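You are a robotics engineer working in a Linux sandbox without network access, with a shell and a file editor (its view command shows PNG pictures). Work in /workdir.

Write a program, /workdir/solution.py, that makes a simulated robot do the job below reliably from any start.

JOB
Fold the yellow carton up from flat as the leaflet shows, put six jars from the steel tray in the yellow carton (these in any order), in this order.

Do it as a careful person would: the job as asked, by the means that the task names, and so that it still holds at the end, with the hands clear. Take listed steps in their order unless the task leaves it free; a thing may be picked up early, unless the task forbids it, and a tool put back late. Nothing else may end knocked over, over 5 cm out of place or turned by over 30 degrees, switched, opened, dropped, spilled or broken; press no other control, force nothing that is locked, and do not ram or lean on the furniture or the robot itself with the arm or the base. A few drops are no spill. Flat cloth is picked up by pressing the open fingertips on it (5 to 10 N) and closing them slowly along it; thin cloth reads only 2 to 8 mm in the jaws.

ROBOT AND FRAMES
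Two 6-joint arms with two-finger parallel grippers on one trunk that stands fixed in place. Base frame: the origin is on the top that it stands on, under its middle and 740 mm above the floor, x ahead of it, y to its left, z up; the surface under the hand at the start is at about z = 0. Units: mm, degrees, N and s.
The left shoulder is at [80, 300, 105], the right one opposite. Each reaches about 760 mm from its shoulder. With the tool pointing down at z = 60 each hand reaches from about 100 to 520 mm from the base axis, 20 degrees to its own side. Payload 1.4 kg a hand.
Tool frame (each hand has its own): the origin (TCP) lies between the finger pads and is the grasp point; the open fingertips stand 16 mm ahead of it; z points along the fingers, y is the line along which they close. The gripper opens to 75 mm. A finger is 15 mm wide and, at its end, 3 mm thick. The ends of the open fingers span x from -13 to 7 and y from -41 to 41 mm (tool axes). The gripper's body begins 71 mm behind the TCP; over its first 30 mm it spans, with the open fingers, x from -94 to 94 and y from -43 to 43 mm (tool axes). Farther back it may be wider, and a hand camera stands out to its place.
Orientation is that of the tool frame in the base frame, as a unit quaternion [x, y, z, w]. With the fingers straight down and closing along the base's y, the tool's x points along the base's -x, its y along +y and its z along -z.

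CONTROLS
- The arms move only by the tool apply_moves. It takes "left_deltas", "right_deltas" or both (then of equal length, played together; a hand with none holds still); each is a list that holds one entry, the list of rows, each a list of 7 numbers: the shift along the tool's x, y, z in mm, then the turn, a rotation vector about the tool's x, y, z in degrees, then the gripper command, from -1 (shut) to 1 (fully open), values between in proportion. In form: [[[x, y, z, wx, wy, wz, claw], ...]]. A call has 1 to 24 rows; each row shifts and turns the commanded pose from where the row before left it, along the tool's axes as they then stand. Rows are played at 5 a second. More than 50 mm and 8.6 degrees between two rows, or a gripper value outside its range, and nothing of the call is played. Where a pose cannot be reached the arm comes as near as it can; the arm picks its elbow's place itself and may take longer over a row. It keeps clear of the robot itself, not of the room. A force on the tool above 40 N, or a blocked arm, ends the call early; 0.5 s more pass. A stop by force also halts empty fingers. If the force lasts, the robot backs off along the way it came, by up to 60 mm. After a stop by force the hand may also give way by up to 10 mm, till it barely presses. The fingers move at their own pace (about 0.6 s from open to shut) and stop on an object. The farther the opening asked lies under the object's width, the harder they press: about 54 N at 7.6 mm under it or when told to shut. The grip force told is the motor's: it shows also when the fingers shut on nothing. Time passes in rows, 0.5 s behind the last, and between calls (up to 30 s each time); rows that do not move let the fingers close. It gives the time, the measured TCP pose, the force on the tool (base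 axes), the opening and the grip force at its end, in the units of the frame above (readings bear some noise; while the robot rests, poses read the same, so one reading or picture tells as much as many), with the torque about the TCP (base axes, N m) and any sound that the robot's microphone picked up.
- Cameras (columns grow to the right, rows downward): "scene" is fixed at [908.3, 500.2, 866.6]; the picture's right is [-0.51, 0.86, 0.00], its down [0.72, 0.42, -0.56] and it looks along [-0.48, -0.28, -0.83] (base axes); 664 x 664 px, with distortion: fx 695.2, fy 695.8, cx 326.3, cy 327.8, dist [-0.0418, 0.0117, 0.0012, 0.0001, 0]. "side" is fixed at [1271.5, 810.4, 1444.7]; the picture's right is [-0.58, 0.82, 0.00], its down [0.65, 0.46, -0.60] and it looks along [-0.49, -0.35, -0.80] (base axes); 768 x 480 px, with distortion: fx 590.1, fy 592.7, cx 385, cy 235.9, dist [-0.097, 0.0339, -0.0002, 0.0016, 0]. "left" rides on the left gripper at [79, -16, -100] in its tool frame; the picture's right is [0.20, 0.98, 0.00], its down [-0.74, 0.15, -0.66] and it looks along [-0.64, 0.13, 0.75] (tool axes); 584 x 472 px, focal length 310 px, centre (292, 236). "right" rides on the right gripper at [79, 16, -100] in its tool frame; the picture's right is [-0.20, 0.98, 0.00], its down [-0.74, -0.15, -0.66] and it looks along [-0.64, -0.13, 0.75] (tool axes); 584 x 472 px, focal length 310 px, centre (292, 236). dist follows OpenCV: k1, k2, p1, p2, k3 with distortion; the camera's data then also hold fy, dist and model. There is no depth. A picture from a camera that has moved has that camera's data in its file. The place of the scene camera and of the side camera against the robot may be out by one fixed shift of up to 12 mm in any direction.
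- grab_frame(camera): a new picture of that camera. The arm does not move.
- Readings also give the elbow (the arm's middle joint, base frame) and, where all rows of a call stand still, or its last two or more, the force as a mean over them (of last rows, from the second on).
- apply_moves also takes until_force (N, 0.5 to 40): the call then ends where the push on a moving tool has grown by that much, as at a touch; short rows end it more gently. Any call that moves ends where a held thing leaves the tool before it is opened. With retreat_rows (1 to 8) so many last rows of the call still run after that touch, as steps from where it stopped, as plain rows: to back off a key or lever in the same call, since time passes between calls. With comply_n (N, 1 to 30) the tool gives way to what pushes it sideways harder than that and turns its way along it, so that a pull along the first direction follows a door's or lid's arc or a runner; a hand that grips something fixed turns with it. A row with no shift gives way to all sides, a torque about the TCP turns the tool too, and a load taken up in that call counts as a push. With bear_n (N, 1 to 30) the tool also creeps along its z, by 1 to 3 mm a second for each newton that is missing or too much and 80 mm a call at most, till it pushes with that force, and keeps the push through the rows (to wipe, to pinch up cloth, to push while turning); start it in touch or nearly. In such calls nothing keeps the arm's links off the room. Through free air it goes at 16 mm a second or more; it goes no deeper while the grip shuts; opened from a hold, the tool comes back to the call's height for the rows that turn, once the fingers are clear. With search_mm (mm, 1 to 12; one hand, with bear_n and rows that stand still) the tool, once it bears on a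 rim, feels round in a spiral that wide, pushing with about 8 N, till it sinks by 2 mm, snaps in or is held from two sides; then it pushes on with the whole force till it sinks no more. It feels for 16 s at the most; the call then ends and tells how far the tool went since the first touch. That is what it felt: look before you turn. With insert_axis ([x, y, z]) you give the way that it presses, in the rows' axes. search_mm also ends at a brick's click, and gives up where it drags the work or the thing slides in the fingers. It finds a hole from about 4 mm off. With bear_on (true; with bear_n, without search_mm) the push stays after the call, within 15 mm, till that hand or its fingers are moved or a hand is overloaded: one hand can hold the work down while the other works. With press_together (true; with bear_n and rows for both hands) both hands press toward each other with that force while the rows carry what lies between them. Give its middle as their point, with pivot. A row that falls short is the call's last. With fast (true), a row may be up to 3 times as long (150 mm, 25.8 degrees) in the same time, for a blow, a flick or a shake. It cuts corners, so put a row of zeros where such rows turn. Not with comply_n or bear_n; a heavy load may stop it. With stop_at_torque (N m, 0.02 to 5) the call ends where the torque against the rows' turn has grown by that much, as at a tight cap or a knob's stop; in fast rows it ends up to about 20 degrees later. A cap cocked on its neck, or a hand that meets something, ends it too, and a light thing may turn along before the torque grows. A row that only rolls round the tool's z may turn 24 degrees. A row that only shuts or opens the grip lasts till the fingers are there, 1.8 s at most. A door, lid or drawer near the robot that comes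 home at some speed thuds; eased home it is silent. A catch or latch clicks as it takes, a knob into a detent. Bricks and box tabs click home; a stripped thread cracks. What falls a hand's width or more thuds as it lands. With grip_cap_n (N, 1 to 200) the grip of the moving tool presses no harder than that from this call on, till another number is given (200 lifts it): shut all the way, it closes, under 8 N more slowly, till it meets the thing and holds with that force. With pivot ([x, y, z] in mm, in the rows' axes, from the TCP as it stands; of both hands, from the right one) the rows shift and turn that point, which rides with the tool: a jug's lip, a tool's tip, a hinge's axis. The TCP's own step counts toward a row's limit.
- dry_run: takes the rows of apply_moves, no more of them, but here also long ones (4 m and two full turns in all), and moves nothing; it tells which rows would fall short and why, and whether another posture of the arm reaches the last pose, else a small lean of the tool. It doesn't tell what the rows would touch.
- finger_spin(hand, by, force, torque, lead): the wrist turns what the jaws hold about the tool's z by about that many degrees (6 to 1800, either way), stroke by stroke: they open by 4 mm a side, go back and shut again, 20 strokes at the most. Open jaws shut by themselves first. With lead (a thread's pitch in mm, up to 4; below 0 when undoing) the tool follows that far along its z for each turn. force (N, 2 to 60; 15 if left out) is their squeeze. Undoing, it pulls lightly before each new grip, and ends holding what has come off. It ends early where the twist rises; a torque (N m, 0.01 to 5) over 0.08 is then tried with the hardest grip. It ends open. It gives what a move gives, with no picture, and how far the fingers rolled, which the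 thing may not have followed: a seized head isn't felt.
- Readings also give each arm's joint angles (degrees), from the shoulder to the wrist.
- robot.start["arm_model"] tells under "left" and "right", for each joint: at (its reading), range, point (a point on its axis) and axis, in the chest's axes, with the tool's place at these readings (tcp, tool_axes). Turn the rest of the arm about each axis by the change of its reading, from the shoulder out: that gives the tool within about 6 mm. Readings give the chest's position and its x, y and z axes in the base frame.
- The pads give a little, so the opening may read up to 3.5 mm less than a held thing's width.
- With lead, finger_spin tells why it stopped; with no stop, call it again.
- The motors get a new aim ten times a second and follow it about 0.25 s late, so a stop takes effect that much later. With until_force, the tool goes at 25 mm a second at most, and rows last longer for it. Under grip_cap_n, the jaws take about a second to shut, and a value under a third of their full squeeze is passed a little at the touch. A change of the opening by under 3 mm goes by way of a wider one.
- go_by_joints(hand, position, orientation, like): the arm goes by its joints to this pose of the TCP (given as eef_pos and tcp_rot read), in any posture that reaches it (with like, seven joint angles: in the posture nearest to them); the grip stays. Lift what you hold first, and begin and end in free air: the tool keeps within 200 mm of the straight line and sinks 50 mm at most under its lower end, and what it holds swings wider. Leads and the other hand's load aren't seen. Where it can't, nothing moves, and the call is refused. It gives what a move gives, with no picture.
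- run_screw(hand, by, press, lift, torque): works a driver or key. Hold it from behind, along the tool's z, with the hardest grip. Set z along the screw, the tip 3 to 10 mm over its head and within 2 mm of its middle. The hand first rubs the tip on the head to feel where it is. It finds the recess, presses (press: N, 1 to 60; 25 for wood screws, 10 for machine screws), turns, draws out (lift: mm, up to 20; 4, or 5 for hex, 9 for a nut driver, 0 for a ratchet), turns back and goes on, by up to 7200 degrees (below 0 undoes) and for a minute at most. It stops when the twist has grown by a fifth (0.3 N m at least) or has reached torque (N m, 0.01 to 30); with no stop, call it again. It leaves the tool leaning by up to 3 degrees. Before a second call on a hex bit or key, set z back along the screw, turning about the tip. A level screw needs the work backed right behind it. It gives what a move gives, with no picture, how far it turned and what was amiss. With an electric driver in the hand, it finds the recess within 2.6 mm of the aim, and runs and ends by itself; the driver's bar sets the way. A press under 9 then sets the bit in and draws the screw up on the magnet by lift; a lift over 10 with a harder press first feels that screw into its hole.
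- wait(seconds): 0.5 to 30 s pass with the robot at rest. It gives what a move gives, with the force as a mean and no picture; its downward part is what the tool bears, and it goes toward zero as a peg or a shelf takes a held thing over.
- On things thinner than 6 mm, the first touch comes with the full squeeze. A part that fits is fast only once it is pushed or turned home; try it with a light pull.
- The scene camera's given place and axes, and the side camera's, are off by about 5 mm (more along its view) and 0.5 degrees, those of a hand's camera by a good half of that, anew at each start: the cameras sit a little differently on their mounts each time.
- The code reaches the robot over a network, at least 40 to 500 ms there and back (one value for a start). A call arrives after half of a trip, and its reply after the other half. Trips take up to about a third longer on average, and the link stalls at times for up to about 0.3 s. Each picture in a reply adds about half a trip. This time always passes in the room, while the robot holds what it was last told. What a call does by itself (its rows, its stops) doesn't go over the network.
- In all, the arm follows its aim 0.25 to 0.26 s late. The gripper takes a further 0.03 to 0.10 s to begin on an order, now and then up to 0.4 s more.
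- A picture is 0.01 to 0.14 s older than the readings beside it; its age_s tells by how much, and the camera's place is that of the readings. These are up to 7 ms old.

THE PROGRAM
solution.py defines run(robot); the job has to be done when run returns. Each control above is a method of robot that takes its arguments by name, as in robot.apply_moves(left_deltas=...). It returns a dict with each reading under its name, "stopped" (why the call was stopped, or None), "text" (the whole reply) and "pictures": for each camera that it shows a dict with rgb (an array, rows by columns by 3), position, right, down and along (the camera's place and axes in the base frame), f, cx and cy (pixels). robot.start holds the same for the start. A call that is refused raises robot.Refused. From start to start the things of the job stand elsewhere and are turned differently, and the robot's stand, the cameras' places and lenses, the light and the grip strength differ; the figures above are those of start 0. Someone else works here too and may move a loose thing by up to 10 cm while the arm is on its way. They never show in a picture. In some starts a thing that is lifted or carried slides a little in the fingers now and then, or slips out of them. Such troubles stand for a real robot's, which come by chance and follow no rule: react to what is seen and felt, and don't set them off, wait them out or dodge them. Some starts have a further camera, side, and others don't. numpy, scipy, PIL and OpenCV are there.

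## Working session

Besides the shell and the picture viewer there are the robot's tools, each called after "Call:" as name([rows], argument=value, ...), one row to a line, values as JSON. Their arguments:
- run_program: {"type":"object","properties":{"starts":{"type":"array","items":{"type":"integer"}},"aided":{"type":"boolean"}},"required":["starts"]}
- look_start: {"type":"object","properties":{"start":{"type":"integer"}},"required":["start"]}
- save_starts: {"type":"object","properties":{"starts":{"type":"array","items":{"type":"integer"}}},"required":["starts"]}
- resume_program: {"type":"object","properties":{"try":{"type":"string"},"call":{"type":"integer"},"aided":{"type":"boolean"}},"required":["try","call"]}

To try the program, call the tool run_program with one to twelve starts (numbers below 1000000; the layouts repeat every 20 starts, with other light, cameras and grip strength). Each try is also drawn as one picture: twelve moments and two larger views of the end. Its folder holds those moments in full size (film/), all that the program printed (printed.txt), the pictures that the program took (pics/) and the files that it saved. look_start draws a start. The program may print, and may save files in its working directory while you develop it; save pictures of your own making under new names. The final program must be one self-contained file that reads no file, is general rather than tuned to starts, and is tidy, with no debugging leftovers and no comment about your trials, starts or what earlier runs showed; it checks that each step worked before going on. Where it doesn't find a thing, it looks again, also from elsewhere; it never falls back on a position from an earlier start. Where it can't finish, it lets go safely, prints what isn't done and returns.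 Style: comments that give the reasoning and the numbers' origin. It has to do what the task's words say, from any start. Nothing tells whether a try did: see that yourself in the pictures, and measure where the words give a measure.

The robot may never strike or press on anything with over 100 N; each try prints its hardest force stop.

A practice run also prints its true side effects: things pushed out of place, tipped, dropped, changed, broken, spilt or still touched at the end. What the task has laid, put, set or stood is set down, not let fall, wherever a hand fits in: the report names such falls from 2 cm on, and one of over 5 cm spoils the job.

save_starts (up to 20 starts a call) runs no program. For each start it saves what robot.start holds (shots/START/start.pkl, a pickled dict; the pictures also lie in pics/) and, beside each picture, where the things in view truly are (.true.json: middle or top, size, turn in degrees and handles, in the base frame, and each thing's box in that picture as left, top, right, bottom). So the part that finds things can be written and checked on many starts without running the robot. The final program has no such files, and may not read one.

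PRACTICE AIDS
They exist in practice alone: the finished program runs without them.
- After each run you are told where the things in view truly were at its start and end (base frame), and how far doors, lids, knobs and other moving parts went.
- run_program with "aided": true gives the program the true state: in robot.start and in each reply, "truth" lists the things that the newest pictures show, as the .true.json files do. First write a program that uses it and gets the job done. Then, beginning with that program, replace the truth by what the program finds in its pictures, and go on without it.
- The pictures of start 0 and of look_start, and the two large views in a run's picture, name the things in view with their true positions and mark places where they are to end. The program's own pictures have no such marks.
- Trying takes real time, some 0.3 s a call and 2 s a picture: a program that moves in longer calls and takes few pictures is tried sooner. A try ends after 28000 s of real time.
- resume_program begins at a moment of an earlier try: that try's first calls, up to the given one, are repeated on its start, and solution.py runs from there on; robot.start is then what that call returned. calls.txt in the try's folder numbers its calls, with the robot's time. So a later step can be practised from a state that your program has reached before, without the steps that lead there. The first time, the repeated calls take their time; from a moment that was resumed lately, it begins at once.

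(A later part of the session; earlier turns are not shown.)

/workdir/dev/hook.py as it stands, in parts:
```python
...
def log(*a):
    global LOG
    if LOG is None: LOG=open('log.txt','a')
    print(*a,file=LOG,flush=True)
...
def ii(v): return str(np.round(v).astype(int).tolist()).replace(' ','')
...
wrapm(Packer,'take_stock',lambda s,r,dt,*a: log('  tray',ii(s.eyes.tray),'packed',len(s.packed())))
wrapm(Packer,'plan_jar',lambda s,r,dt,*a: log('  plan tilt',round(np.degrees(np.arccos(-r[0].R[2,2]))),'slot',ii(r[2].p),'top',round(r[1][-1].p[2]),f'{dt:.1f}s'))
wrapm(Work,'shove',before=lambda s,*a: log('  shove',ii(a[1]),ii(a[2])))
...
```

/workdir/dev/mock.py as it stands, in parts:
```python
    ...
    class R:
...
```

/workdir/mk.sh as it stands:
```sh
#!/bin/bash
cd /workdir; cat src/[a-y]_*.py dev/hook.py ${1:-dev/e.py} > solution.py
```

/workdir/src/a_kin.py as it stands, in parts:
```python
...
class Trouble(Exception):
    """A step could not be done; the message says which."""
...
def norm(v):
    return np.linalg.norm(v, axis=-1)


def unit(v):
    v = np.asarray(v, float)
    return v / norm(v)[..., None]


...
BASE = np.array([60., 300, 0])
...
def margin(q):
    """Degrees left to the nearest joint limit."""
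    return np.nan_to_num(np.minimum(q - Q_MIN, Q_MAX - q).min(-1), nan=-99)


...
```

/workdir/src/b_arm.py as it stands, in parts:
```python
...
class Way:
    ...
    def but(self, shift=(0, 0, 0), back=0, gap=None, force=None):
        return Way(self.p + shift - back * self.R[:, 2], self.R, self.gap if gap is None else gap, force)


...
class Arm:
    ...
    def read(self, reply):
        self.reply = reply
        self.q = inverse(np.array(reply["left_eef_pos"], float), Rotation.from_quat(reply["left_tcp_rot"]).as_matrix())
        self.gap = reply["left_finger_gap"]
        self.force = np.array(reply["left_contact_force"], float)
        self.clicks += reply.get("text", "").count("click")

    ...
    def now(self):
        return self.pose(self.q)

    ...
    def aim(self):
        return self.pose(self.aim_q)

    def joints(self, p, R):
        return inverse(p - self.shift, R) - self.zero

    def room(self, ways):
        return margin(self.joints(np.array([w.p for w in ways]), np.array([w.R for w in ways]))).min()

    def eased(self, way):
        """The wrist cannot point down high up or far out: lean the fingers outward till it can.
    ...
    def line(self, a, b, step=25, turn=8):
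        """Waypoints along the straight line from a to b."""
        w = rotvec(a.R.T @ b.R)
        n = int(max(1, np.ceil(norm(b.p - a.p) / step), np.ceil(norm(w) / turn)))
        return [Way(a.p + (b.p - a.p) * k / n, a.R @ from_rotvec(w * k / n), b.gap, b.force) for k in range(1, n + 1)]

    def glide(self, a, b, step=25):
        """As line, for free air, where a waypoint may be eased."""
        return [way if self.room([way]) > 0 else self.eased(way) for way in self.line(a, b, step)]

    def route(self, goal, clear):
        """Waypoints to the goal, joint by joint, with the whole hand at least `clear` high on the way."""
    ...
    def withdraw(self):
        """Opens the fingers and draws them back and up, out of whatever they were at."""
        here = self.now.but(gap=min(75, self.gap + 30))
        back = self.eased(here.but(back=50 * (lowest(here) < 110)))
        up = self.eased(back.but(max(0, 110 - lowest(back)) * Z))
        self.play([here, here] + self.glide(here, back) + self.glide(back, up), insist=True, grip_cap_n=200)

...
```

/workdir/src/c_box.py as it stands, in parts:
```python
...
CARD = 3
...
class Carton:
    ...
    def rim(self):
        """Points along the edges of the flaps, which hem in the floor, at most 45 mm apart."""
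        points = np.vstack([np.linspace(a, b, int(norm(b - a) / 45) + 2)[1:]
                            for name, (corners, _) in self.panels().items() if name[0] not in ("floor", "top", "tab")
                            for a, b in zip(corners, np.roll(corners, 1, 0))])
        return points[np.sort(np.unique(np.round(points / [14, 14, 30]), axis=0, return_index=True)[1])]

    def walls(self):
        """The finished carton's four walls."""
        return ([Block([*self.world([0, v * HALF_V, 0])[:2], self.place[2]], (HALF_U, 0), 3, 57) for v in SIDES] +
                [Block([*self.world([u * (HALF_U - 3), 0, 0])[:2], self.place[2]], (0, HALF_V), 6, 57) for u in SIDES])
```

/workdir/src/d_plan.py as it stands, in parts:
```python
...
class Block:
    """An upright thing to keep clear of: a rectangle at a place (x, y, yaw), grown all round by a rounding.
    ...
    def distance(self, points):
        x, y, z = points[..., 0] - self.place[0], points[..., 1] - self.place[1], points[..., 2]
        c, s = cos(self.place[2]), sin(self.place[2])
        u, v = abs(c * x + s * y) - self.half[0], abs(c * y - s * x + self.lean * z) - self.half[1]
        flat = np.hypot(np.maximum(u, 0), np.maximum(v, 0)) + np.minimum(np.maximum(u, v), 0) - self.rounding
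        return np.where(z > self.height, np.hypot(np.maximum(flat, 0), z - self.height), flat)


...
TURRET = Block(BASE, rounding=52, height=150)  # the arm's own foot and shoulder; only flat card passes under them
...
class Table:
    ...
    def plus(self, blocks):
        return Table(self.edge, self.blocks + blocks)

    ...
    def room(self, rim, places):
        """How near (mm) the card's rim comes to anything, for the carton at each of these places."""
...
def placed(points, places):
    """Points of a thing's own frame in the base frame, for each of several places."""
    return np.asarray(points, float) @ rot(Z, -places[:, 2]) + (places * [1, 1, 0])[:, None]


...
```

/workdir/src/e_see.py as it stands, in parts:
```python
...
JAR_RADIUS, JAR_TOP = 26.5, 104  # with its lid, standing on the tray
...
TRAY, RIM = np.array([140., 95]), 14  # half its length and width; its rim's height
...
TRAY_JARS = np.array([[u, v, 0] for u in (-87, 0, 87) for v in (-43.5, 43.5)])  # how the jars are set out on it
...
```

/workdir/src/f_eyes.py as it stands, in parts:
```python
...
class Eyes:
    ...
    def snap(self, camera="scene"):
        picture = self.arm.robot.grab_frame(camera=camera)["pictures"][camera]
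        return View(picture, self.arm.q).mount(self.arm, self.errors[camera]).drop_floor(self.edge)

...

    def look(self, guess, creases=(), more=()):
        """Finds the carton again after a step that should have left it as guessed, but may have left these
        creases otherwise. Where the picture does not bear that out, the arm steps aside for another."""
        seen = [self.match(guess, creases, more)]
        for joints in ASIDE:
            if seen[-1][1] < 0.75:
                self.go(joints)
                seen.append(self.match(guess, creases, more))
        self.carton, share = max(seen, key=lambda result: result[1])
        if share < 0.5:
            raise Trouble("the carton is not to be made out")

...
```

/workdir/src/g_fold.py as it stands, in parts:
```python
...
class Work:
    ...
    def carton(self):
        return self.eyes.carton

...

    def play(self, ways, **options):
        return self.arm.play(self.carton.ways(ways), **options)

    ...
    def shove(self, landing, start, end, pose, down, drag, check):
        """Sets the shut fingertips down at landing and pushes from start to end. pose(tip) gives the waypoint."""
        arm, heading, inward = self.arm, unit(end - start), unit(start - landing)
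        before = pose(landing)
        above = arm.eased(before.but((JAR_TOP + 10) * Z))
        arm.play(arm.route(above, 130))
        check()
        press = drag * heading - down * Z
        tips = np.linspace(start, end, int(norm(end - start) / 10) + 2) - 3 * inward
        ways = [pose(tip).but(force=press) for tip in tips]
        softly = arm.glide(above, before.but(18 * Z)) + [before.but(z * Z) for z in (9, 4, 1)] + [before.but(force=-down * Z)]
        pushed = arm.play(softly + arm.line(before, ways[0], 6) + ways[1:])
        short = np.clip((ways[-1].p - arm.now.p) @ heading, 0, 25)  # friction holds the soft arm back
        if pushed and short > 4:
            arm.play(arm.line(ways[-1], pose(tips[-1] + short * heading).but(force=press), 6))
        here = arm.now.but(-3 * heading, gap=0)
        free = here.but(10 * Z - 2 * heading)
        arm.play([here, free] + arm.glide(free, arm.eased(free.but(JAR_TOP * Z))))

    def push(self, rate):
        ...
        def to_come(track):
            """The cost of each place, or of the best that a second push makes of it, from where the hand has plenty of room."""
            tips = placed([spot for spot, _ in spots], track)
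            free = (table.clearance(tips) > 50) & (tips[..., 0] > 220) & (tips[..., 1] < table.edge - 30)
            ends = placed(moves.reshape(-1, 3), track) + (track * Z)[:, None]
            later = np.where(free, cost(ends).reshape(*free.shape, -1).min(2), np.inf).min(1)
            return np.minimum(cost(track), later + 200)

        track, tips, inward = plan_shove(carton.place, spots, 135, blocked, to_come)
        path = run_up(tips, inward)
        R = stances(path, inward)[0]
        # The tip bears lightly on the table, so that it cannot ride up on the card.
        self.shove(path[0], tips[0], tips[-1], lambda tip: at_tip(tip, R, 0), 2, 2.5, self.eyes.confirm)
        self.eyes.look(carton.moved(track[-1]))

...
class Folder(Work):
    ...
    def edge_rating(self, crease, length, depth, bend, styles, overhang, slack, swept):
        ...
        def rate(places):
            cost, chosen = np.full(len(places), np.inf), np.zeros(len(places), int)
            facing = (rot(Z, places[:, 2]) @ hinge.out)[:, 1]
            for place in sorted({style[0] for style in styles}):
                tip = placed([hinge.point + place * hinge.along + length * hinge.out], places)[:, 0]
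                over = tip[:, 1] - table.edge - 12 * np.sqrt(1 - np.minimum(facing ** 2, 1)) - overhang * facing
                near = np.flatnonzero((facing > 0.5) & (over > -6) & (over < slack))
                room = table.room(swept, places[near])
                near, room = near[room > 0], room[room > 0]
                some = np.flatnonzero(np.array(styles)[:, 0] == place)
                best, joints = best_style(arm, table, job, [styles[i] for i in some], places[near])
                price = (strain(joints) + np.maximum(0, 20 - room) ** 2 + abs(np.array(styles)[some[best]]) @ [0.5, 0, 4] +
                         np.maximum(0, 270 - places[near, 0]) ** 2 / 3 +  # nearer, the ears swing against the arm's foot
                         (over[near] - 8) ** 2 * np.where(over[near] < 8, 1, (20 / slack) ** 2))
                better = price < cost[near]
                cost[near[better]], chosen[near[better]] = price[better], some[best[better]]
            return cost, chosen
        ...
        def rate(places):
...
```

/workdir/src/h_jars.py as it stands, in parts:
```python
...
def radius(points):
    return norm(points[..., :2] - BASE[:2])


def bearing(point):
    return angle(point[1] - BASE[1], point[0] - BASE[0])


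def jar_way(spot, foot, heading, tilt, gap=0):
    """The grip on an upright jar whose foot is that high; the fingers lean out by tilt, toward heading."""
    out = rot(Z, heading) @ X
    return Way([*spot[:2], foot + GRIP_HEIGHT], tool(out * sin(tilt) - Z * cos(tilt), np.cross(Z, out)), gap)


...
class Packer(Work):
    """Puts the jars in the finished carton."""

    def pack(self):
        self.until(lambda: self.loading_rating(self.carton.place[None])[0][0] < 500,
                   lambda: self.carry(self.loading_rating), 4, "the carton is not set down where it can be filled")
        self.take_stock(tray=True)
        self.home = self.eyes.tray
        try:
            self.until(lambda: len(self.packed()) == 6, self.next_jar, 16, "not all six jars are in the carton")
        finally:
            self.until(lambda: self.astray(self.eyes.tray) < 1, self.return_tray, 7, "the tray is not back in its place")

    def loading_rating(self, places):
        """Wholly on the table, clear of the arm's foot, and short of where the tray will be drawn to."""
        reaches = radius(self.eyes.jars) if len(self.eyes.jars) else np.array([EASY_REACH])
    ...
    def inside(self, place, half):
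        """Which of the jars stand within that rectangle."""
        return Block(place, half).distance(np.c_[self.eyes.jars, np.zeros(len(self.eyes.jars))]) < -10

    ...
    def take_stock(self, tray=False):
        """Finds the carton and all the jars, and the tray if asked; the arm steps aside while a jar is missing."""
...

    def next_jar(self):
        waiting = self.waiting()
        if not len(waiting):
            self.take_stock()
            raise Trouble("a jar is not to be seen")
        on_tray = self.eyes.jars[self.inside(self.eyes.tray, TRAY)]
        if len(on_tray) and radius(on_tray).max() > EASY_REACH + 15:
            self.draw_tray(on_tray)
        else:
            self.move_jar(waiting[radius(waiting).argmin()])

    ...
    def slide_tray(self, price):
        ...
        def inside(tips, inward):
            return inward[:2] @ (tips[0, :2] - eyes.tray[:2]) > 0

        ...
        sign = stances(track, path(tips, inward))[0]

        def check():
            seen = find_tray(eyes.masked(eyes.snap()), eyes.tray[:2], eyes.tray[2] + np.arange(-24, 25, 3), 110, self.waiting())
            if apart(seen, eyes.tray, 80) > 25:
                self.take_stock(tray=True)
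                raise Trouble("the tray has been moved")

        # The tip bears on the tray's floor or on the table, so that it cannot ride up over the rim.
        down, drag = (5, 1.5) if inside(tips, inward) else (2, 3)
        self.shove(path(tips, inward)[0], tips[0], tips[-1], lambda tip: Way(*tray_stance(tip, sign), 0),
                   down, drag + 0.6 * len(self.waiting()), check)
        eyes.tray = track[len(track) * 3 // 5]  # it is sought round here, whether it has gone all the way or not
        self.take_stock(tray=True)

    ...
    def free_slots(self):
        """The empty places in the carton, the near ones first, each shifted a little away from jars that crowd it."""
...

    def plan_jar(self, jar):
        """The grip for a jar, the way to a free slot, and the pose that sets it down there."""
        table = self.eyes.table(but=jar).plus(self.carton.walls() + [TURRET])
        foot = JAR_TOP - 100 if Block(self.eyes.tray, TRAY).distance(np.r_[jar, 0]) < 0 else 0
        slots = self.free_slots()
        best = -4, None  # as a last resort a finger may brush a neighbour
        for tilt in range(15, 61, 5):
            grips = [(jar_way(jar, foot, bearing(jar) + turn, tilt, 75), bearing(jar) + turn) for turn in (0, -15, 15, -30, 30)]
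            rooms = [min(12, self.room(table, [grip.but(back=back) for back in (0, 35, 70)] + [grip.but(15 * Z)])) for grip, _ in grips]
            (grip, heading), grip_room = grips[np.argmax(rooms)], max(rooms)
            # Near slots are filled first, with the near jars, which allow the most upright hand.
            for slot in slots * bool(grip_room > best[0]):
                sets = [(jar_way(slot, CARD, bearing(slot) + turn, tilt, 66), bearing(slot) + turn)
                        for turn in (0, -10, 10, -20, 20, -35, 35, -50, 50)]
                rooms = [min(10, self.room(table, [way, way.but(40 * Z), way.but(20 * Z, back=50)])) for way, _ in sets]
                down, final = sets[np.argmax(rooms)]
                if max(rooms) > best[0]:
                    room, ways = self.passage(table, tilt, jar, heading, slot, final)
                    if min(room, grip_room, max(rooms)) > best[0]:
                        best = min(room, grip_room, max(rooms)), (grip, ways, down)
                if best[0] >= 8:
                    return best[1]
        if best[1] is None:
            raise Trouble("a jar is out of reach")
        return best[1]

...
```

```bash
cd /workdir && python3 - <<'EOF'
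p='src/g_fold.py'; s=open(p).read()
s=s.replace('''135, blocked, to_come)
''','''135, blocked, to_come)
        if rate(carton.place[None])[0][0] < to_come(track[-1:])[0]:
            return  # no push would leave it better placed
''')
s=s.replace("near, room = near[room > 0], room[room > 0]","near, room = near[room > -12], room[room > -12]  # at worst, an ear is bent aside a little")
open(p,'w').write(s)
EOF
SEEDS=12 MANY=2 python3 dev/t17.py 0 3; SEEDS=2 python3 dev/t17.py 1:20 4
```

```text
ok 12 / 12 pushes [0 0 8 4] 63s
0 0 1 3 w+ 497 [296,210,22] [296,256,16] [297,275,13] [285,319,1]
0 1 1 3 w+ 476 [295,212,22] [294,260,17] [294,273,14] [281,318,4]
0 2 1 3 w+ 722 [291,210,22] [292,259,16] [295,275,12] [280,315,6]
0 3 1 3 w+ 755 [293,211,22] [289,259,16] [293,277,14] [280,323,4]
ok 38 / 38 pushes [ 0 32  5  1] 84s
5 0 1 3 w+ 462 [278,234,17] [280,253,12] [281,270,10] [270,317,-4]
```

```bash
cd /workdir && python3 - <<'EOF'
p='src/h_jars.py'; s=open(p).read()
a=s.index('    def plan_jar(self, jar):')
s=s[:a]+'''    def nearer_spots(self, jar):
        """Places on the tray that other jars have left, nearer to the arm than this jar."""
        spots = placed(TRAY_JARS, self.eyes.tray[None])[0, :, :2]
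        free = (norm(spots[:, None] - self.eyes.jars).min(1) > 70) & (radius(spots) < radius(jar) - 30)
        return sorted(spots[free], key=radius)

    def plan_jar(self, jar, slots):
        """The room that the best plan leaves; the grip, the way to one of the slots, and the pose that sets the jar down."""
        table = self.eyes.table(but=jar).plus(self.carton.walls() + [TURRET])
        foot = JAR_TOP - 100 if Block(self.eyes.tray, TRAY).distance(np.r_[jar, 0]) < 0 else 0
        best = -4, None  # as a last resort a finger may brush a neighbour
        for tilt in range(15, 61, 5):
            grips = [(jar_way(jar, foot, bearing(jar) + turn, tilt, 75), bearing(jar) + turn) for turn in (0, -15, 15, -30, 30)]
            rooms = [min(12, self.room(table, [grip.but(back=back) for back in (0, 35, 70)] + [grip.but(15 * Z)])) for grip, _ in grips]
            (grip, heading), grip_room = grips[np.argmax(rooms)], max(rooms)
            # Near slots are filled first, with the near jars, which allow the most upright hand.
            for slot in slots * bool(grip_room > best[0]):
                sets = [(jar_way(slot, CARD, bearing(slot) + turn, tilt, 66), bearing(slot) + turn)
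                        for turn in (0, -10, 10, -20, 20, -35, 35, -50, 50)]
                rooms = [min(10, self.room(table, [way, way.but(40 * Z), way.but(20 * Z, back=50)])) for way, _ in sets]
                down, final = sets[np.argmax(rooms)]
                if max(rooms) > best[0]:
                    room, ways = self.passage(table, tilt, jar, heading, slot, final)
                    if min(room, grip_room, max(rooms)) > best[0]:
                        best = min(room, grip_room, max(rooms)), (grip, ways, down)
                if best[0] >= 8:
                    return best
        return best

    def has_jar(self):
        return self.arm.aim_gap < 20 and 44 < self.arm.gap < 60  # a lid reads 50 mm in the jaws

    def sag(self):
        """By how much the soft arm rests off its aim."""
        return np.clip(self.arm.aim.p - self.arm.now.p, -12, 12)

    def set_down(self, way, anyhow=False):
        """Lowers the jar and lets go of it; but not if it has come to stand on something else."""
        arm, seated = self.arm, way.but(self.sag(), gap=0)
        softly = [seated.but(4 * Z), seated.but(force=-4 * Z)]
        arm.play(arm.glide(arm.aim, seated.but(12 * Z), 20) + [arm.feasible(way) for way in softly])
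        if not self.has_jar() or (arm.now.p[2] > way.p[2] + 18 and not anyhow):
            return False
        here = arm.now.but(gap=66)
        arm.play([here] * 3 + arm.glide(here, arm.eased(here.but(25 * Z, back=55)), 15), insist=True)
        return True

    def move_jar(self, jar):
        arm, eyes = self.arm, self.eyes
        room, plan = self.plan_jar(jar, self.free_slots())
        if room < 2:  # taken again from nearer by, the jar allows a more upright hand
            room, plan = max((room, plan), self.plan_jar(jar, self.nearer_spots(jar)), key=lambda option: option[0])
        if plan is None:
            raise Trouble("a jar is out of reach")
        grip, passage, down = plan
        above = arm.eased(grip.but(20 * Z, back=70))
        arm.play(arm.route(above, 130))
        if not any(eyes.sees_lid(jar, camera) for camera in ("left", "scene")):
            self.take_stock(tray=True)
            raise Trouble("a jar has been moved")
        near = grip.but(back=35)
        arm.play(arm.glide(above, near))
        sag = self.sag()
        there = arm.feasible(grip.but(sag))
        arm.play(arm.glide(near, there, 12) + [there] + [there.but(gap=0)] * 3)
        path = [arm.feasible(way) for way in [there.but(14 * Z, gap=0)] + [way.but(sag * Z) for way in passage]]
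        if not (self.has_jar() and arm.play(path) and self.has_jar() and self.set_down(down)):
            if self.has_jar():  # the way is barred or the slot is taken, so the jar goes back
                arm.play(path[np.argmin([norm(way.p - arm.now.p) for way in path]):0:-1])
                self.set_down(grip, anyhow=True)
            arm.withdraw()
        self.take_stock()

'''
s=s.replace('''    def next_jar(self):
        waiting = self.waiting()
        if not len(waiting):
            self.take_stock()
            raise Trouble("a jar is not to be seen")
''','''    def next_jar(self):
        if len(self.eyes.jars) < 6:  # a hidden jar may stand in a slot that looks free
            self.take_stock()
        waiting = self.waiting()
        if not len(waiting):
            raise Trouble("a jar is not to be seen")
''')
s=s.replace('''        # The tip bears on the tray's floor or on the table, so that it cannot ride up over the rim.
        down, drag = (5, 1.5) if inside(tips, inward) else (2, 3)
''','''        # The tip bears on the tray's floor or on the table, so that it cannot ride up over the rim.
        # Pushing away from the arm it digs in by itself, like a pole, and would jam if it were pressed down too.
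        down, drag = (5, 1.5) if inside(tips, inward) else (2, 3)
        down *= 1 - 1.2 * max(0, unit(tips[-1] - tips[0]) @ unit(tips[0] - BASE))
''')
s=s.replace('''    """Puts the jars in the finished carton."""

''','''    """Puts the jars in the finished carton."""

    def __init__(self, arm, eyes):
        super().__init__(arm, eyes)
        self.home = eyes.tray

''')
s=s.replace("self.next_jar, 16,","self.next_jar, 20,")
open(p,'w').write(s)
p='src/b_arm.py'; s=open(p).read()
s=s.replace('''        return [way if self.room([way]) > 0 else self.eased(way) for way in self.line(a, b, step)]
''','''        return [self.feasible(way) for way in self.line(a, b, step)]
''')
s=s.replace('''    def room(self, ways):
        return margin(self.joints(np.array([w.p for w in ways]), np.array([w.R for w in ways]))).min()

''','')
s=s.replace('''    def play(self, ways,''','''    def feasible(self, way):
        return way if margin(self.joints(way.p, way.R)) > 0 else self.eased(way)

    def play(self, ways,''')
open(p,'w').write(s)
p='src/f_eyes.py'; s=open(p).read()
s=s.replace('''    def look(self, guess,''','''    def sees_lid(self, jar, camera):
        """Whether a new picture shows a standing jar there."""
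        return np.any(norm(find_lids(self.snap(camera), JAR_TOP, jar - 20, jar + 20) - jar) < 9)

    def look(self, guess,''')
open(p,'w').write(s)
p='src/g_fold.py'; s=open(p).read()
s=s.replace("+ [before.but(force=-down * Z)]\n","+ [before.but(force=-6 * Z)] * 2\n")
open(p,'w').write(s)
p='dev/hook.py'; s=open(p).read()
s=s.replace('''log('  plan tilt',round(np.degrees(np.arccos(-r[0].R[2,2]))),'slot',ii(r[2].p),'top',round(r[1][-1].p[2]),f'{dt:.1f}s'))''','''log('  plan room',round(r[0]),*(['tilt',round(np.degrees(np.arccos(-r[1][0].R[2,2]))),'slot',ii(r[1][2].p),'top',round(r[1][1][-1].p[2])] if r[1] else []),f'{dt:.1f}s'))
_fl=find_lids
def find_lids(view,*a):
    r=_fl(view,*a)
    if view.on_hand and len(a)>1: log('  handlid',*[ii(x-a[1]-20) for x in r])
    return r''')
open(p,'w').write(s)
EOF
grep -n "arm.room\|self.room(\[" src/*.py dev/hook.py | cut -c1-120; grep -n "def margin" -A4 src/a_kin.py; ./mk.sh; (time NOISE=4 python3 dev/mock.py 0:4) 2>&1 | tail -12 | cut -c1-250
```

```text
122:def margin(q):
123-    """Degrees left to the nearest joint limit."""
124-    return np.nan_to_num(np.minimum(q - Q_MIN, Q_MAX - q).min(-1), nan=-99)
125-
126-
0 447s cpu60 wPPPwCeeCeelClCkCkCCTR ok
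1 438s cpu59 wPwCeeCeelClCkCkCCTRR ok
2 431s cpu57 wPwCeeCeelClCkCkCCTR ok
3 446s cpu75 wPwCeeCeelClCkCkCCTR ok

real	4m11.522s
user	4m8.215s
sys	0m3.211s
```

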